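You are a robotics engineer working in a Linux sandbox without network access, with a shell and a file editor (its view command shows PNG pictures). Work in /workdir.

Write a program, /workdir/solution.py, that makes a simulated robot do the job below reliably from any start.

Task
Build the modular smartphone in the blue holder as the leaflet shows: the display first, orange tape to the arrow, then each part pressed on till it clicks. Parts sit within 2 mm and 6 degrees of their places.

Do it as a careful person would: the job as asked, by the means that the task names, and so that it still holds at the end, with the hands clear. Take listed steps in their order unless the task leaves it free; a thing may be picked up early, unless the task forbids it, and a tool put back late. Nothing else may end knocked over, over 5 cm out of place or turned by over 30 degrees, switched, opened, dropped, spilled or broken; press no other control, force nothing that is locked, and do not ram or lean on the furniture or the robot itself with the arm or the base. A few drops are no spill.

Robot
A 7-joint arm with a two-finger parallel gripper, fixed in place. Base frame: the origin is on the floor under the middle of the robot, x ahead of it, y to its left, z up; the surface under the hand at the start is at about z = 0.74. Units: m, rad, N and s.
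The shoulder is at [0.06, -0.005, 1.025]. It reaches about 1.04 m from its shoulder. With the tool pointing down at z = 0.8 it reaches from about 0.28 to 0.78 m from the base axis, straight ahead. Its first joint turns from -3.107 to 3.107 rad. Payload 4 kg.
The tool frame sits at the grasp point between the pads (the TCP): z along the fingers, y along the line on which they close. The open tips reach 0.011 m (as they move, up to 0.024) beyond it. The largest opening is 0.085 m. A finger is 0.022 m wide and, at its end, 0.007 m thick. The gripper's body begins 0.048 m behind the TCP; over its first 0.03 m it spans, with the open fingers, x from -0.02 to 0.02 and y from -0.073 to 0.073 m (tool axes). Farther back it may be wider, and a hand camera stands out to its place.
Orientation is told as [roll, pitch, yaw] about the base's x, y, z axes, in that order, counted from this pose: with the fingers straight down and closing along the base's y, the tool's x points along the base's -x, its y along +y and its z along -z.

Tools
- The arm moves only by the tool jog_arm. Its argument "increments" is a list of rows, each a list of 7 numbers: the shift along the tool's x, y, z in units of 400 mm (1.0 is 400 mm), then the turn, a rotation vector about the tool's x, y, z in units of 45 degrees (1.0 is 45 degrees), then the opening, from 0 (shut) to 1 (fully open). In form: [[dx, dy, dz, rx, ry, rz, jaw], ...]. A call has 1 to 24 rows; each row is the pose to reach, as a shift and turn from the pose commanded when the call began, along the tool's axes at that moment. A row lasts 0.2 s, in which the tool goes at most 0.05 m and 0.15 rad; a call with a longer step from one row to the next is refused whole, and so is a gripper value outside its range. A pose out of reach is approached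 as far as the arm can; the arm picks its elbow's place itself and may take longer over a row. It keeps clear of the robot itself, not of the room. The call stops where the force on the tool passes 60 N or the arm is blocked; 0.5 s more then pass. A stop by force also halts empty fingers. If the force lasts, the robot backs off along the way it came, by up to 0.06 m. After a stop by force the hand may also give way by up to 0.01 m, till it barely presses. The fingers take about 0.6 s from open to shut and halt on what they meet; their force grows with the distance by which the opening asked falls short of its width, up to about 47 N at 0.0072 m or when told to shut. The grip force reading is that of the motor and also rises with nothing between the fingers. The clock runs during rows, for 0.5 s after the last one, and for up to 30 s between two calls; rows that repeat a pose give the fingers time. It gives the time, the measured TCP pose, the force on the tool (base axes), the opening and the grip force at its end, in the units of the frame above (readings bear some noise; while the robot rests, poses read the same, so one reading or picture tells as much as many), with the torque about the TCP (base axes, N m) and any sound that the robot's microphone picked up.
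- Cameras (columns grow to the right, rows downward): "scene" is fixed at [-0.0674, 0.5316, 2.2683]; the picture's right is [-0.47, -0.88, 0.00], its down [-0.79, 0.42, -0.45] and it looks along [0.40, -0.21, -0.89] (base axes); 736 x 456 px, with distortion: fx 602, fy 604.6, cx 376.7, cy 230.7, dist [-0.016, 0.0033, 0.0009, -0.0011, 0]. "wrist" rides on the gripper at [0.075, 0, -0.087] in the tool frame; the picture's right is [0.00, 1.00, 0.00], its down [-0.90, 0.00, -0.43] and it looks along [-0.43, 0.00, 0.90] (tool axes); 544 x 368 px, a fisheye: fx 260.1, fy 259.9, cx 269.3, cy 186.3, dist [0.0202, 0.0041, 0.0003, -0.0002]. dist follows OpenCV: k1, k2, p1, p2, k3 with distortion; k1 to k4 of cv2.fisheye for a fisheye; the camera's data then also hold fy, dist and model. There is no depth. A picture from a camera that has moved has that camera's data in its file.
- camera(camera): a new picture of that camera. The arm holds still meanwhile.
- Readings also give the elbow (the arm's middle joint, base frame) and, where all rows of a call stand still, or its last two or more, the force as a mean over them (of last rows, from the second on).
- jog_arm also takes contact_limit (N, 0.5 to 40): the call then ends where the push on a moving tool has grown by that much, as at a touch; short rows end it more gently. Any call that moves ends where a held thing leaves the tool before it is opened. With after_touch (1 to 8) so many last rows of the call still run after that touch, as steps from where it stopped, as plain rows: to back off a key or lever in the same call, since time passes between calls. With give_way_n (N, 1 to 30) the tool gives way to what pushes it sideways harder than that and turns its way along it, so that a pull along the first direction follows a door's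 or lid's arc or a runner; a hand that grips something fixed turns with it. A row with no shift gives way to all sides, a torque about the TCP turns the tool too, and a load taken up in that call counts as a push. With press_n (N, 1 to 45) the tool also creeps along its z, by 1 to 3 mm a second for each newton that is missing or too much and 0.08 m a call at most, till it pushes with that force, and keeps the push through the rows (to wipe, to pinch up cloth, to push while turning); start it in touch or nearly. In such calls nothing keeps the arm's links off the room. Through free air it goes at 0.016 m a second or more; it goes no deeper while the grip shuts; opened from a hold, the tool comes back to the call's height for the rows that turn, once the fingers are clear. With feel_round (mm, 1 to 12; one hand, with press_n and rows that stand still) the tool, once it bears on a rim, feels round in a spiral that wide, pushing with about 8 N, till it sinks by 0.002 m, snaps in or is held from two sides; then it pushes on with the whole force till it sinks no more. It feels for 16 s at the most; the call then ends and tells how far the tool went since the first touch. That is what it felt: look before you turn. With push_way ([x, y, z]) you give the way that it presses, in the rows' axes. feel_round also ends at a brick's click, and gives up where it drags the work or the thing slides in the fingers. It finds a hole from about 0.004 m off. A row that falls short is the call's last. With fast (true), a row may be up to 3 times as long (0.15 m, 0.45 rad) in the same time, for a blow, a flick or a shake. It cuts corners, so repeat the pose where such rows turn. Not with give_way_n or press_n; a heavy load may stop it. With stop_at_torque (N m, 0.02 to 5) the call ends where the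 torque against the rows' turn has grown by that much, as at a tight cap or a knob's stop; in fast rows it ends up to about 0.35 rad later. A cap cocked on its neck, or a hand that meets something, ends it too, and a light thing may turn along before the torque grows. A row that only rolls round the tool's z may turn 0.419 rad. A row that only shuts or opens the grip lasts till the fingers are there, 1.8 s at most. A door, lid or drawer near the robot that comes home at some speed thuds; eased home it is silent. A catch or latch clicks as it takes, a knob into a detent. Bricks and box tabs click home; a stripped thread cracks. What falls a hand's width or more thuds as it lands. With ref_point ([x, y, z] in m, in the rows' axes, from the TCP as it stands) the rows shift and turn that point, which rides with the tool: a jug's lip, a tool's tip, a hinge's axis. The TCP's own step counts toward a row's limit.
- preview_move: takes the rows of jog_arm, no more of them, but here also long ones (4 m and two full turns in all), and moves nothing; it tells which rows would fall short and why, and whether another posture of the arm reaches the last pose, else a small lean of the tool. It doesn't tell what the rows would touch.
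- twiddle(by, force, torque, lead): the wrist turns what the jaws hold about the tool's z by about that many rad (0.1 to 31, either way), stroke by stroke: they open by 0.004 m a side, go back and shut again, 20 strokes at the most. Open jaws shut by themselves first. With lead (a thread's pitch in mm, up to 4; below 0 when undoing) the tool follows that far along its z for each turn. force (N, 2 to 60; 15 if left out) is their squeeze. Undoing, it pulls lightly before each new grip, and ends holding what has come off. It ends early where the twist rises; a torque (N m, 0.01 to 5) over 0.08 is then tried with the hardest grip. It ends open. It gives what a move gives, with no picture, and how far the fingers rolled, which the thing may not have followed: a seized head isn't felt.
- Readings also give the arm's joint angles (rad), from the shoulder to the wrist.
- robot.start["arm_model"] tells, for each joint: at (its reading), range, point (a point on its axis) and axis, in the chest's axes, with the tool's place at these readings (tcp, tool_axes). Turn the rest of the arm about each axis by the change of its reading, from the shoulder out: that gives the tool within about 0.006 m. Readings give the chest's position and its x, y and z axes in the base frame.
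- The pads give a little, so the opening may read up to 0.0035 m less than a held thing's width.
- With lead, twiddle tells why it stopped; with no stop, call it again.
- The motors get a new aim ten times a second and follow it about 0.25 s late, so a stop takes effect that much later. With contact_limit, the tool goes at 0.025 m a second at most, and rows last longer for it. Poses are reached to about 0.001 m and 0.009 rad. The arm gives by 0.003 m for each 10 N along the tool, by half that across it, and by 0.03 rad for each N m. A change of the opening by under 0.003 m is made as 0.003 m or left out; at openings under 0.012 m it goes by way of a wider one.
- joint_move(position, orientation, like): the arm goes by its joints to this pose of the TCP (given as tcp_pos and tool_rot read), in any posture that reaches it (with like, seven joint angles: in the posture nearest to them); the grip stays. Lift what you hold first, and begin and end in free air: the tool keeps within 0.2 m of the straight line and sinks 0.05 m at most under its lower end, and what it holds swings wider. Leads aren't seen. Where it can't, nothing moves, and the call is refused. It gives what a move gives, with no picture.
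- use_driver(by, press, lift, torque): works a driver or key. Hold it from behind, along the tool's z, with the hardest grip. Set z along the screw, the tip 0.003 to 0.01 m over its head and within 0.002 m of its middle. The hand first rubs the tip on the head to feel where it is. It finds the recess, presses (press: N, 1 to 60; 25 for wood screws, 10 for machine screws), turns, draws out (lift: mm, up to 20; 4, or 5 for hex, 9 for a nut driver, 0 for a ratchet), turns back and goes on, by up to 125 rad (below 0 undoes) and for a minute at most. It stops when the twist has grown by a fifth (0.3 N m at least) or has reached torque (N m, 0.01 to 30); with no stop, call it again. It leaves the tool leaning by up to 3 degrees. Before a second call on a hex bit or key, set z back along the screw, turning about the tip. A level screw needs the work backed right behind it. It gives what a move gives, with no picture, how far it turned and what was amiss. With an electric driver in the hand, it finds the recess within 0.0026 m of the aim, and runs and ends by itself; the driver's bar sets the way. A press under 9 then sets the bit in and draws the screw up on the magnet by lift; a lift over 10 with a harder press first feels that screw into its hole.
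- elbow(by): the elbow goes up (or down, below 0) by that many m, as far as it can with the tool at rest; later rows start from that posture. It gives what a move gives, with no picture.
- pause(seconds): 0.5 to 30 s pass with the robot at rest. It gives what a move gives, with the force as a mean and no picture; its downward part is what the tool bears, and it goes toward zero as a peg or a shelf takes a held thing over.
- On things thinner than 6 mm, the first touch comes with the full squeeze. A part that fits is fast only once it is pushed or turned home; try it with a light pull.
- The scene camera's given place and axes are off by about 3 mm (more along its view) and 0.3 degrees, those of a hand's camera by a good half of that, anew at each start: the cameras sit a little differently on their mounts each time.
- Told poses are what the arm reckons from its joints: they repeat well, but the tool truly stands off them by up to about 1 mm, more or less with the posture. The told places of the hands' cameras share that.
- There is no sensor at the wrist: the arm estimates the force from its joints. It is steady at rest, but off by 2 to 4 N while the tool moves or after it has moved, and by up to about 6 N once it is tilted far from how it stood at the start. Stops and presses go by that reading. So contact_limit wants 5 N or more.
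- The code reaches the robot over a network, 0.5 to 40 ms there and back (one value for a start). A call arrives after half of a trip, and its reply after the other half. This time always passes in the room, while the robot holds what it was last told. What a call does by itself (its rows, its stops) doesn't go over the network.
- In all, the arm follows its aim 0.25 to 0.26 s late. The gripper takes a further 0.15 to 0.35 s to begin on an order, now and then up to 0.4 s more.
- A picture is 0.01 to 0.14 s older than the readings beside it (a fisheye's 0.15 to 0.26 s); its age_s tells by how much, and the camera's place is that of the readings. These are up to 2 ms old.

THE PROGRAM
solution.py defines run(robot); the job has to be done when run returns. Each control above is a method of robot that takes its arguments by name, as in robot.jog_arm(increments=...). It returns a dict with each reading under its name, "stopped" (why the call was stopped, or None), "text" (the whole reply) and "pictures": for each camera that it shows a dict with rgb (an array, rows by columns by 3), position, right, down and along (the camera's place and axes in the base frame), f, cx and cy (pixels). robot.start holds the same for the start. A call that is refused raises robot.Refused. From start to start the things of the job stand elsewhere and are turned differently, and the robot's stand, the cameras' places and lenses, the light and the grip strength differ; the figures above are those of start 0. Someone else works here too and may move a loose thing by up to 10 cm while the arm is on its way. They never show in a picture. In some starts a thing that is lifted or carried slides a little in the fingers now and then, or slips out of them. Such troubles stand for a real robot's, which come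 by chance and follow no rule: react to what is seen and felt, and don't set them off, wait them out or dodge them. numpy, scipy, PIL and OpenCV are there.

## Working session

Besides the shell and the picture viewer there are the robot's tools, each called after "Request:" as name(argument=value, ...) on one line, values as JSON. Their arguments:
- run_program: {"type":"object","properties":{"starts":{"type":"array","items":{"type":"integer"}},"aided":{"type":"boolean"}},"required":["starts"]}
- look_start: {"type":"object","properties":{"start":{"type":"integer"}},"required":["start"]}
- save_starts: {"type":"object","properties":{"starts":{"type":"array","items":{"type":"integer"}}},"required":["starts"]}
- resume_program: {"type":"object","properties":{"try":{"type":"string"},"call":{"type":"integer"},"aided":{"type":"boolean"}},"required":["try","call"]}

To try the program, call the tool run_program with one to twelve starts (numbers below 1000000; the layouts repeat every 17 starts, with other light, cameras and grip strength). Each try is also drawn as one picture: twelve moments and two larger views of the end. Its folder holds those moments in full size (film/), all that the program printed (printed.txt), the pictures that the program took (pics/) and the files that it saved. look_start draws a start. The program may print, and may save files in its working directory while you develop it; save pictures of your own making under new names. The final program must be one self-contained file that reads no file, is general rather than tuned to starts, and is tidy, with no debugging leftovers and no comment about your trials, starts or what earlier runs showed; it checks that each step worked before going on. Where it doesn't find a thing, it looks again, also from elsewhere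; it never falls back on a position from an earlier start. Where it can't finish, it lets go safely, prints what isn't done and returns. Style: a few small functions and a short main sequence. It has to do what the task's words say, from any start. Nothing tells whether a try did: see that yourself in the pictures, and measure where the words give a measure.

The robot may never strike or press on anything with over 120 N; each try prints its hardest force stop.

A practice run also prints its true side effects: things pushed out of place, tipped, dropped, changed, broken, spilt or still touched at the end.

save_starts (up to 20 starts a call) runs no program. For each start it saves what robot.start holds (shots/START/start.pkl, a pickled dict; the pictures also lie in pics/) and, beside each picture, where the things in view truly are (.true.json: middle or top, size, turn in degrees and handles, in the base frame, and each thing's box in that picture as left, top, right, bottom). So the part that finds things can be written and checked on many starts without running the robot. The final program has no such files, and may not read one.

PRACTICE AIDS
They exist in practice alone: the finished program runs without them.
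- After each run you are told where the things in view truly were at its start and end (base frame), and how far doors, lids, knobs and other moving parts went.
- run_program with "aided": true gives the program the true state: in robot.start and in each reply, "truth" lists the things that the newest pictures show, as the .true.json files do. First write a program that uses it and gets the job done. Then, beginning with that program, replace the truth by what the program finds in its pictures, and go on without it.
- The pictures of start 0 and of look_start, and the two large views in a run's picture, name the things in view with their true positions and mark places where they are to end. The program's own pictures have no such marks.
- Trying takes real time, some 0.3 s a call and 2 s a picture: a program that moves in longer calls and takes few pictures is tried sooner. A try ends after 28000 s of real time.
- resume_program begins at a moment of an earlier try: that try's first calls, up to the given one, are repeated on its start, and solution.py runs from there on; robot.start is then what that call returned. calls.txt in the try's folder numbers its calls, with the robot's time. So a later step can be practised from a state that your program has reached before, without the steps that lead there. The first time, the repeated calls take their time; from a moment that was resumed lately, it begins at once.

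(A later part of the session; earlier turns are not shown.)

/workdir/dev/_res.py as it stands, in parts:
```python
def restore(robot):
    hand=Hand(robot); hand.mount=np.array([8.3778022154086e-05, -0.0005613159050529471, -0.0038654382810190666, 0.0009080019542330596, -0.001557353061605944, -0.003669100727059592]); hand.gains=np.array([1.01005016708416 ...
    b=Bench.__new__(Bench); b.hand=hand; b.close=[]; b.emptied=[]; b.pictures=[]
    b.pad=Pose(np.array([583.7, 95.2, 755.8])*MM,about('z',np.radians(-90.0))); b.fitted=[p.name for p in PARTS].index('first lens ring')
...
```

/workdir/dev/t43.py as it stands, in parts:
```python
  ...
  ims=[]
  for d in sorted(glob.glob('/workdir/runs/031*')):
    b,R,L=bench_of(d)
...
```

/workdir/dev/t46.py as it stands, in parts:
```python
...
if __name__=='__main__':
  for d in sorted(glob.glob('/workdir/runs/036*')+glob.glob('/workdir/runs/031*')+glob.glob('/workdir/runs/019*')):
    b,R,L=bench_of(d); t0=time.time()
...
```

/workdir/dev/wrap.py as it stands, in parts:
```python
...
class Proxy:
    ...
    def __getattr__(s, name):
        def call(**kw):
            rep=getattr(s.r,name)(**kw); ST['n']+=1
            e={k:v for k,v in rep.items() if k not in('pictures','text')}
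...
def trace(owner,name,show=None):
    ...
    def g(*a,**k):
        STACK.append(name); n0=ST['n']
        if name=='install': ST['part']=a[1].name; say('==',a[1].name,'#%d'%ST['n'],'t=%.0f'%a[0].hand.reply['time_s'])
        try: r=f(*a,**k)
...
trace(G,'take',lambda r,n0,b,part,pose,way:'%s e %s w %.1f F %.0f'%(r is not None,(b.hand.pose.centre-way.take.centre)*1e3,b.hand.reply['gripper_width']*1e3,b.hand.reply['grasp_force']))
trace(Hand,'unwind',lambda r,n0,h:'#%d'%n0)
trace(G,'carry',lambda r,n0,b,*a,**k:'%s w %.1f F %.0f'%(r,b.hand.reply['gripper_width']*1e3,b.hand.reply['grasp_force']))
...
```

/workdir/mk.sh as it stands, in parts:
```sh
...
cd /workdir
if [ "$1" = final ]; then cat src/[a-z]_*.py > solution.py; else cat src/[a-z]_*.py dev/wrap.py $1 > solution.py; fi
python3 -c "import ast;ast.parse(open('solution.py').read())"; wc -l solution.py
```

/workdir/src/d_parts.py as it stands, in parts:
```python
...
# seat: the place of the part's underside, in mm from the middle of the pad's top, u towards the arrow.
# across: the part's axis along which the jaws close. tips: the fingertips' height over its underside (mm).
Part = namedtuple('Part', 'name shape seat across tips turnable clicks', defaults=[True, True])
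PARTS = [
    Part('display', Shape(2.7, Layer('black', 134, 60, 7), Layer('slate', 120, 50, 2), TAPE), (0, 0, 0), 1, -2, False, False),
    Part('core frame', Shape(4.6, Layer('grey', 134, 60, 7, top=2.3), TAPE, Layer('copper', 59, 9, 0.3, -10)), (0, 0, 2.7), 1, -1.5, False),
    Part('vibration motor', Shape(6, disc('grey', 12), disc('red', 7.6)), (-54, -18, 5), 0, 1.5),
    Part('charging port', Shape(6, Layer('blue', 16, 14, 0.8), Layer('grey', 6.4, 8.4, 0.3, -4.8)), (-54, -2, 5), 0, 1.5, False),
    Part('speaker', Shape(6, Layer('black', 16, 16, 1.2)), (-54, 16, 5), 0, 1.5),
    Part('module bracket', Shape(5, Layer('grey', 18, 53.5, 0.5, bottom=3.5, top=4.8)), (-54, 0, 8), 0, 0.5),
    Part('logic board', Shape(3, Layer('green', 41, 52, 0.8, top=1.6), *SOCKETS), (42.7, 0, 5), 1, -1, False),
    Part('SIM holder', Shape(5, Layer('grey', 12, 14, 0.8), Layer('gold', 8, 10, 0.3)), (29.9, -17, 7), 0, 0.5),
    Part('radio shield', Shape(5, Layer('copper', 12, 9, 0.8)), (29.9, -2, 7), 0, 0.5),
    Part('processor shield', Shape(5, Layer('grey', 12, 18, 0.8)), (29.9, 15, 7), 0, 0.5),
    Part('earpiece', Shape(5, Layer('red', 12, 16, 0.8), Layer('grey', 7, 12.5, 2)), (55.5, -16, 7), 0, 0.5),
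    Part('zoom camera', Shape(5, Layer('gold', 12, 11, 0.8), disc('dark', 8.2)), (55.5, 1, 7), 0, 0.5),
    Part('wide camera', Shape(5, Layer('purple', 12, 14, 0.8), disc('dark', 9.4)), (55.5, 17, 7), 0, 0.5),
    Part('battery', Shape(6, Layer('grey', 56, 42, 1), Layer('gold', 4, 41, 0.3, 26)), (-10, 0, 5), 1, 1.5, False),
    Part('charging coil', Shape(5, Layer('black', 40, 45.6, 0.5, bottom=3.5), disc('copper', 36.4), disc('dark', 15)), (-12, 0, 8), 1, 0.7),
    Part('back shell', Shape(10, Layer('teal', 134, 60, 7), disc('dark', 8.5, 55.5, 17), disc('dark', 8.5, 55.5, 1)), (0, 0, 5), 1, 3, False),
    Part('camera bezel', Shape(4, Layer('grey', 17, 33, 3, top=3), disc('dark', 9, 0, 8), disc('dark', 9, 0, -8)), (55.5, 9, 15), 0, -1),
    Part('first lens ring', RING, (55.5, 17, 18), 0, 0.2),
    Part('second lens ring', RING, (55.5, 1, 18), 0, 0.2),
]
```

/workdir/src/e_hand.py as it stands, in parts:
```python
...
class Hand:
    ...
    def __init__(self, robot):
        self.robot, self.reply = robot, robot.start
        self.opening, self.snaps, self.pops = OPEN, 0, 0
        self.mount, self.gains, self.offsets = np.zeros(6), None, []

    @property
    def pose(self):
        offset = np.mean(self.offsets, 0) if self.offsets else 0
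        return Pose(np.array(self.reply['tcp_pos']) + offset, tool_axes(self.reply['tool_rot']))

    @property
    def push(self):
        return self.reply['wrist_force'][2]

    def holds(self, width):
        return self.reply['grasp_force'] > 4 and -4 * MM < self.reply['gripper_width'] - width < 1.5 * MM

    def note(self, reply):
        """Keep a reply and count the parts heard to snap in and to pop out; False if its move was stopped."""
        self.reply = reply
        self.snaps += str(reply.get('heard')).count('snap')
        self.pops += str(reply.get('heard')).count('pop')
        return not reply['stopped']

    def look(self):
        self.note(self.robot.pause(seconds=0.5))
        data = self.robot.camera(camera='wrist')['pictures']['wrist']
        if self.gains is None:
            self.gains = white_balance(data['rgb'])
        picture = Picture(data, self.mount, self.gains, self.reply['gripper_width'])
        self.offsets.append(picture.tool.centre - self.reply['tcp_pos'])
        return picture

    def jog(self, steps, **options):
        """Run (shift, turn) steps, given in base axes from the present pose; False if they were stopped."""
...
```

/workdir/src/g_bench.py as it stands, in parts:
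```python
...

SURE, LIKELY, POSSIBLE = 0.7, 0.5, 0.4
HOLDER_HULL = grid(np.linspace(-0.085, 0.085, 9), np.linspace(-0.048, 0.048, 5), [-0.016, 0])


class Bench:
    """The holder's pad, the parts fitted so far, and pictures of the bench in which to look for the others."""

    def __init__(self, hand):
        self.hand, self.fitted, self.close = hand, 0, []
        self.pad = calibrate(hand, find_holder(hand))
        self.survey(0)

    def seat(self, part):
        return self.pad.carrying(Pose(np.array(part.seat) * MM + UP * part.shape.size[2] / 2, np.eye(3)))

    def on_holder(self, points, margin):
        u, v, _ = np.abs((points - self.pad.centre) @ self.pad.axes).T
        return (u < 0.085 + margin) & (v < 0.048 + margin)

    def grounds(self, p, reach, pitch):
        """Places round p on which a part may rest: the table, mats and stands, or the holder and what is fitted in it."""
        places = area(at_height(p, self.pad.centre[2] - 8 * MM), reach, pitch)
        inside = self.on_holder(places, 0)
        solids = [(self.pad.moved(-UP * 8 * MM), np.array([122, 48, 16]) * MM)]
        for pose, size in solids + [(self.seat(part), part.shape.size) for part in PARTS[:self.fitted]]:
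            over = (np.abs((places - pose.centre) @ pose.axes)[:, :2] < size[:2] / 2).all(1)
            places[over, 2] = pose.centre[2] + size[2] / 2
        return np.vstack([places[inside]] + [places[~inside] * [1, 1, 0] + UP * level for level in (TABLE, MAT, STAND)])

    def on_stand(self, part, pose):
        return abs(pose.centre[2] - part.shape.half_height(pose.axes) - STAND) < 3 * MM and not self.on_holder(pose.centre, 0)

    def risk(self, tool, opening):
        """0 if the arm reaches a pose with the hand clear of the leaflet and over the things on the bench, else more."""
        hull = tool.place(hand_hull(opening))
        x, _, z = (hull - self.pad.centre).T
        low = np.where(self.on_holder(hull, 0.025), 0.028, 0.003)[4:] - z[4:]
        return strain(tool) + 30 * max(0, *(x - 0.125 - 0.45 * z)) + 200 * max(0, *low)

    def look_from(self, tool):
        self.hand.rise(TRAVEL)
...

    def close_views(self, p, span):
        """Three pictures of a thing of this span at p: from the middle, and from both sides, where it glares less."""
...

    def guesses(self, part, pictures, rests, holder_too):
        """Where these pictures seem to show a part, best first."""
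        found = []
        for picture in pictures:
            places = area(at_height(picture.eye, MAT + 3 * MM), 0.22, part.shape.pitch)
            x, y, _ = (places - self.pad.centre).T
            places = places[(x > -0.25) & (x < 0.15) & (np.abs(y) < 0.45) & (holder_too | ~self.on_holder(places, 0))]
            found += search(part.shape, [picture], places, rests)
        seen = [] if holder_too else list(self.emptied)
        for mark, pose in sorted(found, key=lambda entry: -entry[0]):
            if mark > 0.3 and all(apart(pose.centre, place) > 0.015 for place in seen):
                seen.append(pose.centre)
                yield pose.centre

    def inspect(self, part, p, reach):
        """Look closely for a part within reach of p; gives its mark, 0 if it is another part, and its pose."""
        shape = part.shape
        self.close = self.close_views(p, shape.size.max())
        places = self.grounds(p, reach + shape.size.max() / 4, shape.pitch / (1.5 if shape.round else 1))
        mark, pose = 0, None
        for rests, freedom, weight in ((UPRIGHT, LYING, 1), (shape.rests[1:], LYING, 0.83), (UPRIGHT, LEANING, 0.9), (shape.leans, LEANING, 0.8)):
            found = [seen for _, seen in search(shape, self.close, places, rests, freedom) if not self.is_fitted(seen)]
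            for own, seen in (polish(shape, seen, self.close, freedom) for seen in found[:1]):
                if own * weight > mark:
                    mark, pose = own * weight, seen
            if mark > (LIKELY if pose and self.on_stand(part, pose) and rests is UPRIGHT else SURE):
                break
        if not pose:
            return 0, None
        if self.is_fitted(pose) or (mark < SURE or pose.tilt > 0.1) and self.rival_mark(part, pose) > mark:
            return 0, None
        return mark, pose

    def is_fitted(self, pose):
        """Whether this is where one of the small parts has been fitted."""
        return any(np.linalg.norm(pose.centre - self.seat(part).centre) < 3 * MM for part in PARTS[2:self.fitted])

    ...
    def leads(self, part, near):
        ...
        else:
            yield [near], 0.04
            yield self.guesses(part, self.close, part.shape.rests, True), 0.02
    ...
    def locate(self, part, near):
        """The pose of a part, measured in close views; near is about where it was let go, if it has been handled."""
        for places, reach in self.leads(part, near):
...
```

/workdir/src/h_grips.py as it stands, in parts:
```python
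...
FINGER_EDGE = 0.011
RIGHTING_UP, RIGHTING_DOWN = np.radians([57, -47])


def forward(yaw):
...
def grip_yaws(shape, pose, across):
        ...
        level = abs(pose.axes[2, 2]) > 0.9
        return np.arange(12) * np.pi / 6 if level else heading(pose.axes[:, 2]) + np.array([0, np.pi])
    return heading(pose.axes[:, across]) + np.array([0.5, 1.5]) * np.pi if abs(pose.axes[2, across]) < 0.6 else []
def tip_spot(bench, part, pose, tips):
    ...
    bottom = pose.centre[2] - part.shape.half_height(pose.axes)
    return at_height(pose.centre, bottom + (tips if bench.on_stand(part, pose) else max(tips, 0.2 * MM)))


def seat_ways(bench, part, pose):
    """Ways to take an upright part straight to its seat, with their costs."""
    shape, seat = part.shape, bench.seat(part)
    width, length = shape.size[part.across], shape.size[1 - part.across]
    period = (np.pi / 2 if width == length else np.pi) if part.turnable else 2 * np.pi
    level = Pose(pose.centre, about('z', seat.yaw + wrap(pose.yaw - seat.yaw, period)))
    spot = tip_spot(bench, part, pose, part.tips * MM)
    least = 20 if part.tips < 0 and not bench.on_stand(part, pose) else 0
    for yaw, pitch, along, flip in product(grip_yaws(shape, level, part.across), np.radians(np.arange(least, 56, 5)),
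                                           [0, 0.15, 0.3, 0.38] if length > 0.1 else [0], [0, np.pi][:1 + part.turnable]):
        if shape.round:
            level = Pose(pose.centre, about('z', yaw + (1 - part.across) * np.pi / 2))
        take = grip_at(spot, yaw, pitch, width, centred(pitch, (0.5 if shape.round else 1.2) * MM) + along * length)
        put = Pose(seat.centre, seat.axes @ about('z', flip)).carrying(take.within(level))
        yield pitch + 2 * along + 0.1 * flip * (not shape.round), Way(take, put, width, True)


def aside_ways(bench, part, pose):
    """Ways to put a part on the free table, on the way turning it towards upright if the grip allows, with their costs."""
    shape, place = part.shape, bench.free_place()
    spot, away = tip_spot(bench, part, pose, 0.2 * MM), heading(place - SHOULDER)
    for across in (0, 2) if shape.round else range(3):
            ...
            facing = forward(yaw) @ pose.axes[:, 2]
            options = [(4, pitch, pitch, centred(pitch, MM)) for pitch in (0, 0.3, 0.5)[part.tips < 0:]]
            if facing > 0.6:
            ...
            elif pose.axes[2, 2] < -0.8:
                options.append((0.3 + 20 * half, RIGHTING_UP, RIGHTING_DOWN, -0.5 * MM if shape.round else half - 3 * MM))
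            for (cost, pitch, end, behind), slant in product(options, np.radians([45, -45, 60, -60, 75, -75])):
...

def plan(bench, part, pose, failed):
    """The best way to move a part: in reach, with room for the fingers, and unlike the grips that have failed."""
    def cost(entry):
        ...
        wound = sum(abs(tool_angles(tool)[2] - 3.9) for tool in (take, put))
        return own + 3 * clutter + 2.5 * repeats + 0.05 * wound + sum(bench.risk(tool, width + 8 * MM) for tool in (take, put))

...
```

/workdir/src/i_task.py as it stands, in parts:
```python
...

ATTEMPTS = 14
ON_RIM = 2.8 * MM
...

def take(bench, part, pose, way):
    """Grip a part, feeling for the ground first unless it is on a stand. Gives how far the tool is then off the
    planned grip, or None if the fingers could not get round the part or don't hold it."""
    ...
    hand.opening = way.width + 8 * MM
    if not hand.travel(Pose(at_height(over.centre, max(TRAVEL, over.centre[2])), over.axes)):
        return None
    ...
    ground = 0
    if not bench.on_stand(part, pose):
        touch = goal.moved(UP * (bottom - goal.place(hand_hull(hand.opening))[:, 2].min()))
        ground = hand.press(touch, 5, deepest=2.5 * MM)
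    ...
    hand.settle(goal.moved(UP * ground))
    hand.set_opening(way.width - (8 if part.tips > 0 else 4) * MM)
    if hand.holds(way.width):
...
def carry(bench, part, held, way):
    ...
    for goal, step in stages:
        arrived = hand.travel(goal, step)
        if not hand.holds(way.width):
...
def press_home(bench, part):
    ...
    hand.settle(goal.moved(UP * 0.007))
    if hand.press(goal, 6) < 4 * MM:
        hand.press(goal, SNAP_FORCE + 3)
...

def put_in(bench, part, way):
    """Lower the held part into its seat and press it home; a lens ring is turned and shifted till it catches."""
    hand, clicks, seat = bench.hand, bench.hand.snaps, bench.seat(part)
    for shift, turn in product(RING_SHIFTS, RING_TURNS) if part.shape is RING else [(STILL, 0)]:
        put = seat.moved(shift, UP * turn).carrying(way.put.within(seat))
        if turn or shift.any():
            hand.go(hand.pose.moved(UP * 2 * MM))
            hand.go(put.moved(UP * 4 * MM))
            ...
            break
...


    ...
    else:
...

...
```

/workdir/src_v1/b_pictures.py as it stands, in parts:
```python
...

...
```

```bash
cd /workdir && rm -rf src_v2 && cp -r src src_v2 && python3 - <<'E'
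exec(open('dev/ed.py').read())
# pictures
sub('b_pictures.py','''    def clutter(self, points):''','''    def brightness(self, points):
        return self.codes[self.cells(points)] // 64 % 64 * 4 + 2

    def clutter(self, points):''')
# parts
sub('d_parts.py',"(55.5, 17, 18), 0, 0.2),","(55.5, 17, 18), 0, 0),")
sub('d_parts.py',"(55.5, 1, 18), 0, 0.2),\n]","(55.5, 1, 18), 0, 0),\n]\nBEZEL = PARTS[-3]")
# hand
sub('e_hand.py',"self.opening, self.snaps, self.pops = OPEN, 0, 0","self.opening, self.snaps, self.pops = OPEN, 0, 0")
between('e_hand.py','    def holds(self','    def jog(self','''    @property
    def clicks(self):
        """How many parts have been heard to snap in and stay in."""
        return self.snaps - self.pops

    def holds(self, width):
        return self.reply['grasp_force'] > 4 and -4 * MM < self.reply['gripper_width'] - width < 1.5 * MM

    def note(self, reply):
        """Keep a reply's readings and count the parts heard to snap in and to pop out; False if its move was stopped."""
        self.reply = {**self.reply, **reply}
        self.snaps += str(reply.get('heard')).count('snap')
        self.pops += str(reply.get('heard')).count('pop')
        return not reply['stopped']

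    def look(self):
        self.note(self.robot.pause(seconds=0.5))
        self.note(self.robot.camera(camera='wrist'))
        data = self.reply['pictures']['wrist']
        if self.gains is None:
            self.gains = white_balance(data['rgb'])
        picture = Picture(data, self.mount, self.gains, self.reply['gripper_width'])
        self.offsets.append(picture.tool.centre - self.reply['tcp_pos'])
        return picture

''')
# bench
between('g_bench.py','SURE, LIKELY','    def close_views','''SURE, LIKELY, POSSIBLE = 0.7, 0.5, 0.4
HOLDER_HULL = grid(np.linspace(-0.085, 0.085, 9), np.linspace(-0.048, 0.048, 5), [-0.016, 0])
# From the holder's middle: the station's extent, and the foot of the leaflet, which leans back by so much.
STATION_X, STATION_Y, LEAFLET_X, LEAFLET_LEAN = (-0.25, 0.35), (-0.45, 0.34), 0.125, 0.45
LANES = np.arange(-0.5, 0.5, 0.005)


def ring_marks(pictures, places):
    """From 0 to 1 for each place: a dark rim, round a dark or glaring middle, stands out from bare ground on all sides.
    Views that slant a little count most."""
    rays = about('z', np.arange(12) * np.pi / 6)[:, :, 0]
    sums, weights = np.zeros((2, len(places)))
    for picture in pictures:
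        distances = apart(places, picture.eye)
        near = distances < 0.35
        circles = np.float32([places[near, None] + rays * radius * MM for radius in (2, 6.2, 10.5)])
        middle, rim, beyond = picture.brightness(circles)
        contrast = np.clip([1 - rim / beyond, np.maximum(1 - middle / beyond, (middle - 210) / 80)], 0, 0.5).sum(0)
        ground, clear = picture.shows(circles[2], GROUND)
        weight = clear.all(1) * distances[near] ** 2 / (0.01 + distances[near] ** 2) ** 3
        sums[near] += weight / (1 / (contrast * ground + 0.03)).mean(1)
        weights[near] += weight
    return sums / (weights + 1)


class Bench:
    """The holder's pad, the parts fitted so far, and pictures of the bench in which to look for the others."""

    def __init__(self, hand):
        self.hand, self.fitted, self.close = hand, 0, []
        self.blocked, self.aim = np.ones_like(LANES), STILL
        self.pad = calibrate(hand, find_holder(hand))
        self.survey(0)

    def seat(self, part):
        return self.pad.carrying(Pose(np.array(part.seat) * MM + UP * part.shape.size[2] / 2, np.eye(3)))

    def on_holder(self, points, margin):
        u, v, _ = np.abs((points - self.pad.centre) @ self.pad.axes).T
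        return (u < 0.085 + margin) & (v < 0.048 + margin)

    def terrain(self, points):
        """The height of the holder, or of the topmost part fitted in it, under these points; elsewhere that of the table."""
        heights = np.where(self.on_holder(points, 0), self.pad.centre[2] - 8 * MM, TABLE)
        solids = [(HOLDER.layers[1], (0, 0, -16))] + [(part.shape.layers[0], part.seat) for part in PARTS[:self.fitted]]
        for layer, seat in solids:
            over = outside(layer, (points - self.pad.centre) @ self.pad.axes / MM - seat) < 0
            heights[over] = self.pad.centre[2] + (seat[2] + layer.top) * MM
        return heights

    def grounds(self, p, reach, pitch):
        """Places round p on which a part may rest: the table, mats and stands, or the holder and what is fitted in it."""
        places = area(p, reach, pitch)
        places[:, 2] = self.terrain(places)
        off = places[~self.on_holder(places, 0)]
        return np.vstack([places] + [off + UP * (level - TABLE) for level in (MAT, STAND)])

    def on_stand(self, part, pose):
        return abs(pose.centre[2] - part.shape.half_height(pose.axes) - STAND) < 3 * MM and not self.on_holder(pose.centre, 0)

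    def past_leaflet(self, points):
        """How far these points lie behind the plane of the leaflet, and whether something stands in their lanes."""
        x, y, z = (points - self.pad.centre).T
        return np.maximum(x - LEAFLET_X - LEAFLET_LEAN * z, 0), np.interp(y, LANES, self.blocked) > 0

    def risk(self, tool, opening):
        """0 if the arm reaches a pose with the hand clear of the leaflet and over the things on the bench, else more."""
        hull = tool.place(hand_hull(opening))
        low = np.where(self.on_holder(hull, 0.025), 0.028, 0.003) + self.pad.centre[2] - hull[:, 2]
        return strain(tool) + 30 * np.prod(self.past_leaflet(hull), 0).max() + 200 * max(0, *low[4:])

    def travel(self, goal, step=0.04):
        """Move through free air, keeping in front of the leaflet on the way to and from places beside it."""
        ends = [self.hand.pose, goal] if apart(self.hand.pose.centre, goal.centre) > 0.02 else []
        depths = [self.past_leaflet(tool.place(hand_hull(OPEN)))[0].max() for tool in ends]
        stages = [tool.moved(np.array([-depth, 0, 0])) for tool, depth in zip(ends, depths) if depth > 0.02]
        return all(self.hand.travel(stage, step) for stage in stages + [goal])

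    def look_from(self, tool):
        self.hand.rise(TRAVEL)
        self.hand.opening = OPEN
        if self.hand.reply['joint angles'][5] < 0.1:
            self.hand.unwind()
        self.travel(tool)
        picture = self.hand.look()
        picture.holder = picture.cover(self.pad.place(HOLDER_HULL))
        return picture

    def survey(self, shift):
        """Take pictures of the whole station, from places shifted by so much, and see where the table behind it is bare."""
        sideways = np.array([0.3, 0.15, 0, -0.15, -0.3]) + shift
        stations = [(-0.2, y, 0.3) for y in sideways] + [(-0.03, sideways[-1], 0.9)] + [(-0.03, y, 0.4) for y in sideways[::-1]]
        self.emptied = []
        self.pictures = [self.look_from(viewpoint(at_height(self.pad.centre + [x - abs(shift) / 2, y, 0], 0.87), np.pi, pitch))
                         for x, y, pitch in stations]
        self.map_lanes()

    def map_lanes(self):
        strips = at_height(self.pad.centre, TABLE) + grid(np.arange(0.17, 0.27, 0.005), LANES, [0])
        bare = np.max([np.prod(picture.shows(strips, COLOUR_NAMES.index('table')), 0) for picture in self.pictures], 0)
        self.blocked = np.convolve(bare.reshape(len(LANES), -1).mean(1) < 0.6, np.ones(5), 'same')

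''')
between('g_bench.py','    def guesses(self','    def is_fitted','''    def guesses(self, part, pictures, rests, holder_too):
        """Where these pictures seem to show a part, best first."""
        pitch = part.shape.pitch
        places = self.pad.centre + grid(np.arange(*STATION_X, pitch), np.arange(*STATION_Y, pitch), [0])
        places[:, 2] = np.maximum(self.terrain(places) + 3 * MM, MAT + 3 * MM * (part.shape is not RING))
        places = places[(np.prod(self.past_leaflet(places), 0) < 0.03) & (holder_too | ~self.on_holder(places, 3 * MM))]
        if part.shape is RING:
            found = [(mark, place) for mark, place in zip(ring_marks(pictures, places), places) if mark > 0.3]
        else:
            found = [(mark, pose.centre) for picture in pictures
                     for mark, pose in search(part.shape, [picture], places[apart(places, picture.eye) < 0.22], rests)]
        seen = [self.seat(other).centre for other in PARTS[2:self.fitted] if other.shape is RING] if holder_too else list(self.emptied)
        for mark, place in sorted(found, key=lambda entry: -entry[0]):
            if mark > 0.3 and all(apart(place, other) > 0.012 for other in seen):
                seen.append(place)
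                yield place

    def inspect(self, part, p, reach):
        """Look closely for a part within reach of p; gives its mark, 0 if it is another part, and its pose.
        Standing upright on a stand counts for it."""
        shape = part.shape
        self.close = self.close_views(p, shape.size.max())
        places = self.grounds(p, reach + shape.size.max() / 4, shape.pitch / (1.5 if shape.round else 1))
        mark, pose, untouched = 0, None, False
        for rests, freedom, weight in ((UPRIGHT, LYING, 1), (shape.rests[1:], LYING, 0.83), (UPRIGHT, LEANING, 0.9), (shape.leans, LEANING, 0.8)):
            found = [seen for _, seen in search(shape, self.close, places, rests, freedom) if not self.is_fitted(seen)]
            for own, seen in (polish(shape, seen, self.close, freedom) for seen in found[:1]):
                if own * weight > mark:
                    mark, pose, untouched = own * weight, seen, freedom is LYING and rests is UPRIGHT and self.on_stand(part, seen)
            if mark > (0.35 if untouched else SURE):
                break
        if not pose or self.is_fitted(pose) or (mark < SURE or pose.tilt > 0.1) and self.rival_mark(part, pose) > mark:
            return 0, None
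        return mark + 0.08 * untouched, pose

''')
sub('g_bench.py','''            yield [near], 0.04''','''            yield [near.centre], 0.04''')
sub('g_bench.py','''        """The pose of a part, measured in close views; near is about where it was let go, if it has been handled."""''','''        """The pose of a part, measured in close views; near is about how it was let go, if it has been handled."""''')
# grips
sub('h_grips.py',"return np.arange(12) * np.pi / 6 if level else","return pose.yaw + np.arange(8) * np.pi / 4 if level else")
sub('h_grips.py',"RIGHTING_UP, RIGHTING_DOWN = np.radians([57, -47])","""RIGHTING_UP, RIGHTING_DOWN = np.radians([57, -47])
# A lens ring looks round, but catches only at every eighth of a turn; so each new grip twists it on by a sixth of that.
TWIST = np.radians(7.5)""")
between('h_grips.py','def seat_ways','def aside_ways','''def seat_ways(bench, part, pose):
    """Ways to take an upright part straight to its seat, with their costs."""
    shape, seat = part.shape, bench.seat(part).moved(bench.aim)
    width, length = shape.size[part.across], shape.size[1 - part.across]
    period = (np.pi / 2 if width == length else np.pi) if part.turnable else 2 * np.pi
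    level = Pose(pose.centre, about('z', seat.yaw + (TWIST if shape.round else wrap(pose.yaw - seat.yaw, period))))
    spot = tip_spot(bench, part, pose, part.tips * MM)
    least = 20 if part.tips < 0 and not bench.on_stand(part, pose) else 0
    shifts = np.array([0, 20, 40, 51] if length > 0.1 else [0, -2, 2, -4, 4, -6, 6] if length < 0.02 else [0]) * MM
    for yaw, pitch, shift, flip in product(grip_yaws(shape, level, part.across), np.radians(np.arange(least, 56, 5)),
                                           shifts, [0, np.pi][:1 + part.turnable]):
        if shape.round:
            level = Pose(pose.centre, about('z', yaw + (1 - part.across) * np.pi / 2))
        behind = centred(pitch, (0.5 if shape.round else 1.2) * MM) + shift
        if shift <= 0 <= behind or pitch == 0 or length > 0.1:
            take = grip_at(spot, yaw, pitch, width, behind)
            put = Pose(seat.centre, seat.axes @ about('z', flip)).carrying(take.within(level))
            yield pitch + abs(shift) * (15 if length > 0.1 else 40) + 0.1 * flip * (not shape.round), Way(take, put, width, True)


''')
sub('h_grips.py',"options.append((0.3 + 20 * half, RIGHTING_UP, RIGHTING_DOWN, -0.5 * MM if shape.round else half - 3 * MM))",
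"""end = RIGHTING_DOWN if half > 0.012 else RIGHTING_UP - np.pi / 2
                options.append((0.3 + 20 * half, RIGHTING_UP, end, -0.5 * MM if shape.round else half - 3 * MM))""")
sub('h_grips.py','''def plan(bench''','''def crowding(bench, tool, width):
    """0 if the fingertips, round a thing of this width, are clear of the holder and the parts fitted in it, else up to 1."""
    gaps = np.outer([-1, 1], width / 2 + np.array([-1, 2, 6, 10]) * MM).ravel()
    tips = tool.place(grid(np.linspace(-0.012, 0.012, 9), gaps, [tip_reach(width)]))
    return np.clip((bench.terrain(tips) - tips[:, 2]).max() / MM - 2.2, 0, 1)


def plan(bench''')
sub('h_grips.py',"""        return own + 3 * clutter + 2.5 * repeats + 0.05 * wound + sum(bench.risk(tool, width + 8 * MM) for tool in (take, put))""",
"""        risks = sum(bench.risk(tool, width + 8 * MM) + crowding(bench, tool, width) for tool in (take, put))
        return own + 3 * clutter + 2.5 * repeats + 0.05 * wound + risks""")
# task
between('i_task.py','ATTEMPTS =','def take','''ATTEMPTS = 16
ON_RIM = 2.8 * MM
SNAP_FORCE = 47


''')
sub('i_task.py','"""Grip a part, feeling for the ground first unless it is on a stand. Gives','"""Grip a part, feeling for the ground first if it lies on the table or a mat. Gives')
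sub('i_task.py',"if not hand.travel(Pose(at_height(over.centre","if not bench.travel(Pose(at_height(over.centre")
sub('i_task.py',"    if not bench.on_stand(part, pose):\n        touch","    if not bench.on_stand(part, pose) and not bench.on_holder(pose.centre, 0):\n        touch")
sub('i_task.py',"(8 if part.tips > 0 else 4)","(4 if part.tips < 0 else 8)")
sub('i_task.py',"arrived = hand.travel(goal, step)","arrived = bench.travel(goal, step)")
sub('i_task.py',"""    if hand.press(goal, 6) < 4 * MM:""","""    snaps = hand.snaps
    if hand.press(goal, 6) < 4 * MM and hand.snaps == snaps:""")
between('i_task.py','def put_in',None,'''def put_in(bench, part, way):
    """Lower the held part into its seat, press it home in the grip if it is thick enough, and let go."""
    hand, snaps = bench.hand, bench.hand.snaps
    height = hand.press(way.put, 5, deepest=MM)
    if part.tips > 0 and hand.snaps == snaps and hand.holds(way.width):
        hand.press(way.put, SNAP_FORCE if height < ON_RIM else 12, deepest=MM)
    release(hand)


def move(bench, part, pose, failed):
    """Take a part and put it in its seat, or aside; gives about how it lies afterwards."""
    hand, way = bench.hand, plan(bench, part, pose, failed)
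    offset = take(bench, part, pose, way)
    if offset is None:
        failed.append(way.take)
        release(hand)
        return pose
    failed.clear()
    bench.emptied.append(pose.centre)
    held, way = pose.within(way.take.carrying(offset)), way._replace(put=way.put.carrying(offset))
    if not carry(bench, part, held, way):
        lost = hand.pose.carrying(held)
        release(hand)
        return lost
    if way.seats:
        put_in(bench, part, way)
    else:
        hand.press(way.put.moved(UP * MM), 4, deepest=0)
        release(hand)
    return way.put.carrying(held)


def sits(part, pose, seat):
    """Whether a part lies in its seat, though perhaps not yet pressed home."""
    inner = pose.within(seat)
    turn = 0 if part.shape.round else wrap(inner.yaw, np.pi if part.turnable else 2 * np.pi)
    return apart(inner.centre, STILL) < 1.6 * MM and abs(inner.centre[2]) < ON_RIM and abs(turn) < 0.08 and inner.tilt < 0.1


def correct_aim(bench, part, pose):
    """No ribs guide a lens ring, so the aim is corrected by how far it is seen to lie off its place on the bezel."""
    seat = bench.seat(BEZEL)
    seen = fit(Shape(4, BEZEL.shape.layers[0]), seat, bench.close, LYING)
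    error = (pose.centre - seen.centre) - (bench.seat(part).centre - seat.centre)
    if apart(error, STILL) < 2.5 * MM:
        bench.aim = at_height(bench.aim - 0.5 * error, 0).clip(-1.5 * MM, 1.5 * MM)


def find(bench, part, near):
    """Locate a part. One that was stood on its edge looks much the same from both sides, so it faces as it was put."""
    pose = bench.locate(part, near)
    if near and abs(pose.axes[2, 2]) < 0.5 and pose.axes[:, 2] @ near.axes[:, 2] < -0.5:
        return pose.moved(STILL, UP * np.pi)
    return pose


def install(bench, part):
    """Fit a part, from wherever it lies, till it is heard to click or, if it has no catch, seen to sit.
    If something is heard to pop out, the parts before it are pressed again too."""
    hand, near, failed = bench.hand, None, []
    clicks, pops = hand.clicks, hand.pops
    for _ in range(ATTEMPTS):
        pose = find(bench, part, near)
        if part.shape is RING:
            correct_aim(bench, part, pose)
        if sits(part, pose, bench.seat(part)):
            if not part.clicks:
                return
            for loose in PARTS[bench.fitted:0:-1][:3 if hand.pops > pops else 1]:
                press_home(bench, loose)
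                if hand.clicks > clicks:
                    return
        near = move(bench, part, pose, failed)
        if hand.clicks > clicks:
            return
    raise Unfinished(f'the {part.name} could not be fitted')


def put_down(hand):
    """Lower whatever the hand holds till it touches something, and let go."""
    if hand.reply['grasp_force'] > 4 and hand.reply['gripper_width'] > 3 * MM:
        hand.go(Pose(at_height(hand.pose.centre, TABLE), hand.pose.axes), step=2 * MM, contact_limit=7)
    release(hand)


def run(robot):
    hand, bench = Hand(robot), None
    try:
        bench = Bench(hand)
        for part in PARTS:
            install(bench, part)
            bench.fitted += 1
    except (Unfinished, robot.Refused) as problem:
        print(f'Stopped: {problem}. Not fitted:', ', '.join(part.name for part in PARTS[bench.fitted if bench else 0:]))
    put_down(hand)
    hand.rise(0.9)
''')
E
python3 - <<'E'
import pickle
L=pickle.load(open('/workdir/runs/036_start38/log.pkl','rb'))
print([k for k in [e for e in L if 'cam' in e][3]])
E
```

```text
['stopped', 'taken', 'truth', 'call', 'kw', 'stack', 'part', 'n', 'cam', 'mount', 'gains', 'width']
```

```bash
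cd /workdir && python3 - <<'E'
exec(open('dev/ed.py').read())
sub('g_bench.py',"seen = [self.seat(other).centre for other in PARTS[2:self.fitted] if other.shape is RING] if holder_too else list(self.emptied)","seen = [] if holder_too else list(self.emptied)")
sub('g_bench.py',"apart(place, other) > 0.012","apart(place, other) > 0.015")
sub('i_task.py','''    release(hand)


def move(''','''    release(hand)
    if part.tips < 0 and part.clicks and hand.snaps == snaps and height < ON_RIM:
        press_home(bench, part)


def move(''')
sub('i_task.py','"""Lower the held part into its seat, press it home in the grip if it is thick enough, and let go."""','"""Lower the held part into its seat and press it home: in the grip if it is thick, else with the fingertips."""')
E
cd dev && cat > t49.py <<'E'
from t43 import *
from multiprocessing import Pool
def one(d):
    b,R,L=bench_of(d); t0=time.time()
    far=[pic(e) for e in L if 'cam' in e and 'far' in e['stack']][:1]
    for q in far: q.holder=q.cover(b.pad.place(HOLDER_HULL))
    b.pictures+=far; b.map_lanes()
    free=LANES[b.blocked==0]
    T={}
    for e in L:
        for t in e.get('truth') or []:
            if t['name']!='lens ring': T.setdefault(t['name'],np.array(t['centre']))
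    s='%s free %s'%(d[-2:],[int(x*1e3) for i,x in enumerate(free) if i in(0,len(free)-1) or x-free[i-1]>0.006 or free[i+1]-x>0.006])
    for k,part in enumerate(PARTS[:17]):
        b.fitted=k
        if NAMES[k] not in T: continue
        G=list(islice(b.guesses(part,b.pictures,UPRIGHT,False),5)); r=[i for i,g in enumerate(G) if apart(g,T[NAMES[k]])<0.02]
        if r[:1]!=[0]: s+=' %s:%s'%(part.name[:6],r[:1])
        b.emptied.append(T[NAMES[k]])
    b.fitted=17; t1=time.time()
    s+=' rings '+' '.join('%s%s'%(((p-b.pad.centre)[:2]*1e3).round().astype(int).tolist(),'*' if any(apart(p,c)<0.012 for c,_ in R) else '') for p in islice(b.guesses(PARTS[17],b.pictures,UPRIGHT,False),4))
    return s.replace(', ',',')+' %.0fs %.0fs'%(t1-t0,time.time()-t1)
for s in Pool(2).imap(one,sorted(glob.glob('/workdir/runs/036*')+glob.glob('/workdir/runs/031*')+glob.glob('/workdir/runs/019_start[23]*'))): print(s)
E
export OMP_NUM_THREADS=1; python3 t49.py
```

```text
Still running in the background as job /tmp/bash_jobs.1000/ee5536103437 (pid 6923).
```

```bash
sleep 120; cat /tmp/bash_jobs.1000/ee5536103437/stdout /tmp/bash_jobs.1000/ee5536103437/stderr; top -bn1 | head -12
```

```text
23 free [-414,-374,190,335] rings [-166,-15]* [-171,-78]* [-137,-407] [40,89] 80s 2s
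29 free [-414,-364,260,270] rings [-10,-239]* [117,-37]* [-132,-407] [61,-409] 71s 2s
31 free [-414,-379,-99,-94,240,265] rings [-209,-139]* [-132,-407] [79,-409] [51,-251]* 66s 1s
32 free [-404,-379,255,260] rings [101,-31]* [-19,-187]* [76,-407] [-119,-407] 56s 1s
33 free [-409,-384,-259] rings [149,-325]* [-107,-56]* [81,-407] [-119,-407] 75s 1s
34 free [-409,-379,260,265] rings [38,-325]* [-177,-151]* [76,-407] [-123,-405] 63s 1s
35 free [-414,-369,-269,-219] rings [-71,-40]* [101,-60]* [79,-409] [-121,-407] 62s 1s
36 free [-414,-369,-264,-219] rings [-119,-60]* [-130,-407] [79,-409] [63,-407] 65s 1s
37 free [-419,-354,-264,-254] rings [-69,-178]* [-137,-35]* [-17,-407] [67,-409] 67s 1s
38 free [-475,-144] rings [-112,-325] [-159,-334]* [-132,-407] [38,89] 76s 1s
39 free [-500,-179] rings [115,10]* [-166,-56]* [-130,-407] [85,-407] 70s 2s
41 free [-475,-194,265,270] rings [-107,-13]* [-35,-280] [-14,-407] [-128,-407] 76s 2s
42 free [-470,-184] rings [22,-180]* [-69,-223]* [-119,-407] [15,-407] 73s 2s
43 free [-500,-139,5,185,215,220] rings [-168,-321] [-62,-162] [79,-407] [15,-407] 70s 1s
44 free [-500,-169] rings [83,-44]* [65,-291] [79,-409] [-121,-407] 81s 2s
45 free [-480,-239,245,270] rings [-121,-90]* [-157,-139]* [-119,-407] [81,-409] 74s 1s
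47 free [-500,-264,205,265] rings [-98,26]* [65,-198]* [-121,-407] [79,-407] 76s 1s
top - 07:48:41 up  7:26,  0 users,  load average: 0.55, 1.40, 1.10
Tasks: 72 total, 1 running, 70 sleep, 0 d-sleep, 0 stopped, 1 zombie
%Cpu(s):  0.0 us,  2.3 sy,  0.0 ni, 95.3 id,  0.0 wa,  0.0 hi,  0.0 si,  2.3 st 
MiB Mem :   3987.2 total,   3528.9 free,    355.5 used,    336.3 buff/cache     
MiB Swap:      0.0 total,      0.0 free,      0.0 used.   3631.7 avail Mem 

  PID USER      PR  NI    VIRT    RES    SHR S  %CPU  %MEM     TIME+ COMMAND
    1 root      10 -10   65620  13708  10112 S   0.0   0.3   1:32.87 process_a+
    2 root      20   0       0      0      0 S   0.0   0.0   0:00.00 kthreadd
    3 root      20   0       0      0      0 S   0.0   0.0   0:00.00 pool_work+
    4 root       0 -20       0      0      0 I   0.0   0.0   0:00.00 kworker/R+
    5 root       0 -20       0      0      0 I   0.0   0.0   0:00.00 kworker/R+
```

```bash
cd /workdir && python3 - <<'E'
exec(open('dev/ed.py').read())
between('g_bench.py','    def map_lanes','    def close_views','''    def map_lanes(self):
        strips = at_height(self.pad.centre, TABLE) + grid(np.arange(0.17, 0.27, 0.005), LANES, [0])
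        bare = np.max([picture.bare_table(strips).reshape(len(LANES), -1).mean(1) for picture in self.pictures], 0)
        self.blocked = np.convolve(bare < 0.9, np.ones(5), 'same')

''')
sub('b_pictures.py','''    def clutter(self, points):''','''    def bare_table(self, points):
        rows, columns = self.cells(points)
        return (np.linalg.norm(hues(self.rgb)[rows // 2, columns // 2] - TABLE_HUE, axis=-1) < 0.07) & self.clear[rows, columns]

    def clutter(self, points):''')
E
cd dev && cat > t50.py <<'E'
from t43 import *
for d in sorted(glob.glob('/workdir/runs/036*')):
    b,R,L=bench_of(d)
    b.pictures+=[pic(e) for e in L if 'cam' in e and 'far' in e['stack']][:1]; b.map_lanes()
    free=LANES[b.blocked==0]
    print(d[-2:],[int(x*1e3) for i,x in enumerate(free) if i in(0,len(free)-1) or x-free[i-1]>0.006 or free[i+1]-x>0.006])
E
OMP_NUM_THREADS=1 python3 t50.py
```

```text
38 [-429, -179]
39 [-434, -209]
41 [-429, -219]
42 [-429, -214]
43 [-434, -179]
44 [-434, -209]
45 [-429, -244]
47 [-434, -279]
```

```bash
cd /workdir && sed -i 's/b.emptied=\[\]; b.pictures=\[\]/b.emptied=[]; b.pictures=[]; b.blocked=np.ones_like(LANES); b.aim=STILL/' dev/mkres.py && cat > dev/e14.py <<'E'
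def _run(robot):
    hand,b=restore(robot)
    for k,p in ((16,np.array([0.776,0.006,0.754])),(5,np.array([0.776,-0.072,0.754]))):
        part=PARTS[k]
        for pitch,low in [(5,2),(5,1),(0,0),(15,1),(15,0),(10,0),(5,0),(5,0)]:
            m,pose=b.inspect(part,p,0.02)
            if pose.tilt>0.1: break
            w=part.shape.size[0]; yaw=min(grip_yaws(part.shape,pose,0),key=lambda y:abs(wrap(y-np.pi))); a=np.radians(pitch)
            g=grip_at(tip_spot(b,part,pose,(part.tips-low)*MM),yaw,a,w,centred(a,1.2*MM))
            say('TRY',part.name,pitch,low)
            if take(b,part,pose,Way(g,g,w,True)) is not None:
                hand.jog([(UP*3*MM,STILL)]*4); say('   up',hand.reply['gripper_width'],hand.reply['grasp_force']); hand.jog([(-UP*2.7*MM,STILL)]*3)
            release(hand)
E
python3 dev/mkres.py 031_start34 289 dev/e14.py && ./mk.sh dev/_res.py
```

```text
1331 solution.py
```

Request:
resume_program(try="031_start34", call=289, aided=true)

```text
start 34: the program ran to its end; ended at 674 s after 275 calls; force stops 0; side effects: none; picture: runs/037_start34/film.png
truly, at the start (base frame, m): display module middle [0.536, 0.43, 0.753], turned -88.0 degrees; core frame middle [0.631, 0.434, 0.754], turned -88.0 degrees; speaker module middle [0.6, 0.082, 0.755], turned -90.0 degrees; charging port module middle [0.6, 0.03, 0.755], turned -90.0 degrees; module bracket middle [0.776, -0.072, 0.754], turned -90.0 degrees; logic board middle [0.541, 0.316, 0.753], turned -88.0 degrees; processor shield middle [0.601, -0.074, 0.754], turned -90.0 degrees; sim holder middle [0.655, 0.031, 0.754], turned -90.0 degrees; wide camera middle [0.656, -0.021, 0.754], turned -90.0 degrees; earpiece module middle [0.71, 0.083, 0.754],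 turned -90.0 degrees; slim battery middle [0.636, 0.32, 0.755], turned -88.0 degrees; charging coil middle [0.731, 0.324, 0.754], turned -88.0 degrees; teal back shell middle [0.726, 0.437, 0.755], turned -88.0 degrees; camera bezel middle [0.776, 0.005, 0.754], turned -90.0 degrees; lens ring middle [0.506, 0.044, 0.742], turned -18.0 degrees
truly, at the end (base frame, m): display module middle [0.685, 0.195, 0.757], turned -90.0 degrees; core frame middle [0.685, 0.195, 0.761], turned -90.0 degrees; speaker module middle [0.701, 0.249, 0.764], turned -90.0 degrees; charging port module middle [0.683, 0.249, 0.764], turned -90.0 degrees; vibration motor middle [0.667, 0.249, 0.764], turned -60.0 degrees; module bracket middle [0.78, -0.083, 0.752], turned -90.0 degrees; logic board middle [0.541, 0.316, 0.753], turned -88.0 degrees; processor shield middle [0.603, -0.074, 0.754], turned -90.0 degrees; radio shield middle [0.656, 0.083, 0.754], turned -89.0 degrees; sim holder middle [0.657, 0.031, 0.754], turned -89.0 degrees; wide camera middle [0.658, -0.021, 0.754], turned -90.0 degrees; zoom camera middle [0.658, -0.073, 0.754], turned -90.0 degrees; earpiece module middle [0.711, 0.084, 0.754], turned -89.0 degrees; slim battery middle [0.636, 0.32, 0.755], turned -88.0 degrees; charging coil middle [0.731, 0.324, 0.754], turned -88.0 degrees; teal back shell middle [0.726, 0.437, 0.755], turned -88.0 degrees
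calls 275 snaps 0 pops 0 last None real 225 cpu 36
```

```bash
cd /workdir && grep -v rival runs/037_start34/trace.txt | cut -c1-150
```

```text
  inspect #0 at [776.   6. 754.] -> 0.81 [775.7   6.4 753.8] y-90.0 t0 
TRY camera bezel 5 2
  take True e [ 0.4 -0.4  0.3] w 16.7 F 18
   up 0.0167 17.2
  inspect #22 at [776.   6. 754.] -> 0.85 [775.6   5.9 753.8] y89.9 t0 
TRY camera bezel 5 1
  take True e [-0.3  0.2 -0. ] w 16.7 F 18
   up 0.0167 18.8
  inspect #43 at [776.   6. 754.] -> 0.81 [775.9   6.2 754.1] y89.8 t0 
TRY camera bezel 0 0
  take False e [ 0.4 -0.   2.2] w 13.2 F 3
  inspect #60 at [776.   6. 754.] -> 0.47 [776.1  15.3 751.7] y88.1 t0 
TRY camera bezel 15 1
  take False e [ 1.1 -2.4  3.2] w 13.6 F 2
  inspect #82 at [776.   6. 754.] -> 0.59 [777.1  19.5 750.3] y90.3 t25 
  inspect #91 at [776. -72. 754.] -> 0.71 [777.4 -71.3 754.1] y91.0 t0 err [0.4 0.7 0.1] y0.0 (tilt 0)
TRY module bracket 5 2
  take True e [ 0.2 -0.4  0. ] w 18.0 F 33
   up 0.018 33.0
  inspect #112 at [776. -72. 754.] -> 0.72 [777.5 -71.8 754. ] y91.0 t0 err [-0.5  1.2  0. ] y-0.0 (tilt 0)
TRY module bracket 5 1
  take True e [-0.3 -0.2  0.3] w 18.0 F 34
   up 0.018 34.2
  inspect #138 at [776. -72. 754.] -> 0.71 [777.9 -72.1 753.9] y91.4 t0 err [-0.1  0.9 -0.1] y0.4 (tilt 0)
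TRY module bracket 0 0
  take True e [-0.3 -0.  -0.2] w 18.0 F 32
   up 0.018 32.0
  inspect #163 at [776. -72. 754.] -> 0.71 [777.7 -72.2 753.5] y-88.4 t0 err [-0.3  0.8 -0.5] y0.6 (tilt 0)
TRY module bracket 15 1
  take True e [ 0.3  0.  -0.2] w 18.0 F 33
   up 0.018 32.5
  inspect #188 at [776. -72. 754.] -> 0.73 [778.4 -72.7 754. ] y91.8 t0 err [ 0.4  1.3 -0. ] y0.8 (tilt 0)
TRY module bracket 15 0
  take True e [-0.1  0.1  0.3] w 18.0 F 32
   up 0.018 32.4
  inspect #210 at [776. -72. 754.] -> 0.72 [778.  -72.5 753.8] y-88.2 t0 err [-0.   0.5 -0.2] y0.8 (tilt 0)
TRY module bracket 10 0
  take True e [0.  0.7 0.9] w 18.0 F 32
   up 0.018 33.0
  inspect #236 at [776. -72. 754.] -> 0.71 [778.4 -71.8 754. ] y-88.6 t0 err [0.4 1.2 0. ] y0.4 (tilt 0)
TRY module bracket 5 0
  take True e [-0.3 -0.  -0.5] w 18.0 F 36
   up 0.018 36.4
  inspect #256 at [776. -72. 754.] -> 0.75 [778.3 -71.7 753.8] y-88.5 t0 err [ 0.3  1.3 -0.2] y0.5 (tilt 0)
TRY module bracket 5 0
     #273 take t=671 stopped in row 3: the held thing left the tool; the commanded pose is now the measured one  [776.8 -72.8 780.9] [-0.9, -1.2, 1.9]
  take False e [ 1.  -0.3  3.8] w 9.9 F 0
```

```bash
cd /workdir && python3 - <<'E'
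exec(open('dev/ed.py').read())
between('d_parts.py','# across: the','BEZEL =','''# across: the part's axis along which the jaws close. tips: the fingertips' height over its underside (mm).
# thin: it is gripped lightly and pressed home only after it has been let go.
Part = namedtuple('Part', 'name shape seat across tips turnable thin clicks', defaults=[True, False, True])
PARTS = [
    Part('display', Shape(2.7, Layer('black', 134, 60, 7), Layer('slate', 120, 50, 2), TAPE), (0, 0, 0), 1, -2,
         turnable=False, thin=True, clicks=False),
    Part('core frame', Shape(4.6, Layer('grey', 134, 60, 7, top=2.3), TAPE, Layer('copper', 59, 9, 0.3, -10)), (0, 0, 2.7), 1, -2,
         turnable=False, thin=True),
    Part('vibration motor', Shape(6, disc('grey', 12), disc('red', 7.6)), (-54, -18, 5), 0, 1.5),
    Part('charging port', Shape(6, Layer('blue', 16, 14, 0.8), Layer('grey', 6.4, 8.4, 0.3, -4.8)), (-54, -2, 5), 0, 1.5, turnable=False),
    Part('speaker', Shape(6, Layer('black', 16, 16, 1.2)), (-54, 16, 5), 0, 1.5),
    Part('module bracket', Shape(5, Layer('grey', 18, 53.5, 0.5, bottom=3.5, top=4.8)), (-54, 0, 8), 0, -0.7),
    Part('logic board', Shape(3, Layer('green', 41, 52, 0.8, top=1.6), *SOCKETS), (42.7, 0, 5), 1, -2, turnable=False, thin=True),
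    Part('SIM holder', Shape(5, Layer('grey', 12, 14, 0.8), Layer('gold', 8, 10, 0.3)), (29.9, -17, 7), 0, 0.5),
    Part('radio shield', Shape(5, Layer('copper', 12, 9, 0.8)), (29.9, -2, 7), 0, 0.5),
    Part('processor shield', Shape(5, Layer('grey', 12, 18, 0.8)), (29.9, 15, 7), 0, 0.5),
    Part('earpiece', Shape(5, Layer('red', 12, 16, 0.8), Layer('grey', 7, 12.5, 2)), (55.5, -16, 7), 0, 0.5),
    Part('zoom camera', Shape(5, Layer('gold', 12, 11, 0.8), disc('dark', 8.2)), (55.5, 1, 7), 0, 0.5),
    Part('wide camera', Shape(5, Layer('purple', 12, 14, 0.8), disc('dark', 9.4)), (55.5, 17, 7), 0, 0.5),
    Part('battery', Shape(6, Layer('grey', 56, 42, 1), Layer('gold', 4, 41, 0.3, 26)), (-10, 0, 5), 1, 1.5, turnable=False),
    Part('charging coil', Shape(5, Layer('black', 40, 45.6, 0.5, bottom=3.5), disc('copper', 36.4), disc('dark', 15)), (-12, 0, 8), 1, 0),
    Part('back shell', Shape(10, Layer('teal', 134, 60, 7), disc('dark', 8.5, 55.5, 17), disc('dark', 8.5, 55.5, 1)), (0, 0, 5), 1, 3,
         turnable=False),
    Part('camera bezel', Shape(4, Layer('grey', 17, 33, 3, top=3), disc('dark', 9, 0, 8), disc('dark', 9, 0, -8)), (55.5, 9, 15), 0, -2,
         thin=True),
    Part('first lens ring', RING, (55.5, 17, 18), 0, -0.3),
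    Part('second lens ring', RING, (55.5, 1, 18), 0, -0.3),
]
''')
sub('h_grips.py',"least = 20 if part.tips < 0 and","least = 20 if part.thin and")
sub('h_grips.py',"[part.tips < 0:]","[part.thin:]")
sub('h_grips.py',"return at_height(pose.centre, bottom + (tips if bench.on_stand(part, pose) else max(tips, 0.2 * MM)))",
"""raised = bench.on_stand(part, pose) or bench.on_holder(pose.centre, 0) and part.shape is RING
    return at_height(pose.centre, bottom + (tips if raised else max(tips, 0.2 * MM)))""")
sub('i_task.py',"(4 if part.tips < 0 else 8)","(4 if part.thin else 8)")
sub('i_task.py',"if part.tips > 0 and hand.snaps == snaps","if not part.thin and part.shape is not RING and hand.snaps == snaps")
sub('i_task.py',"if part.tips < 0 and part.clicks","if part.thin and part.clicks")
sub('i_task.py','"""Lower the held part into its seat and press it home: in the grip if it is thick, else with the fingertips."""','"""Lower the held part into its seat and press it home; a lens ring is left to be looked at first."""')
s=open('dev/wrap.py').read()
s=s.replace("rep=getattr(s.r,name)(**kw); ST['n']+=1","\n            ".join(["if ST['n']>2600 or ST['n']-ST.get('n0',0)>(1300 if 'ring' in str(ST['part']) else 500): raise RuntimeError('cap')","rep=getattr(s.r,name)(**kw); ST['n']+=1"]))
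s=s.replace("if name=='install': ST['part']=a[1].name;","if name=='install': ST['part']=a[1].name; ST['n0']=ST['n'];")
s=s.replace("trace(Hand,'unwind'","trace(G,'correct_aim',lambda r,n0,b,part,pose:'%s ring %s true %s'%(b.aim*1e3,(pose.centre-b.seat(part).centre)*1e3,[t['yaw'] for t in ST['truth'] if t['name']=='lens ring' and apart(np.array(t['centre']),pose.centre)<0.005]))\ntrace(Hand,'unwind'")
open('dev/wrap.py','w').write(s)
E
grep -n "tips" src/[g-i]*.py | cut -c1-160; ./mk.sh
```

```text
src/h_grips.py:17:    """The tool pose with the fingertips' lowest corners so far behind a spot, and level with it."""
src/h_grips.py:23:    """How far behind a spot the fingertips' corners go for their middles, or edges so far over them, to be at it."""
src/h_grips.py:35:def tip_spot(bench, part, pose, tips):
src/h_grips.py:36:    """The spot under a part's middle at which the fingertips are so high over its underside, yet off the ground."""
src/h_grips.py:39:    return at_height(pose.centre, bottom + (tips if raised else max(tips, 0.2 * MM)))
src/h_grips.py:48:    spot = tip_spot(bench, part, pose, part.tips * MM)
src/h_grips.py:90:    """0 if the fingertips, round a thing of this width, are clear of the holder and the parts fitted in it, else up to 1."""
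src/h_grips.py:92:    tips = tool.place(grid(np.linspace(-0.012, 0.012, 9), gaps, [tip_reach(width)]))
src/h_grips.py:93:    return np.clip((bench.terrain(tips) - tips[:, 2]).max() / MM - 2.2, 0, 1)
src/i_task.py:63:    """Press the part that lies in its seat with the shut fingertips."""
1320 solution.py
```

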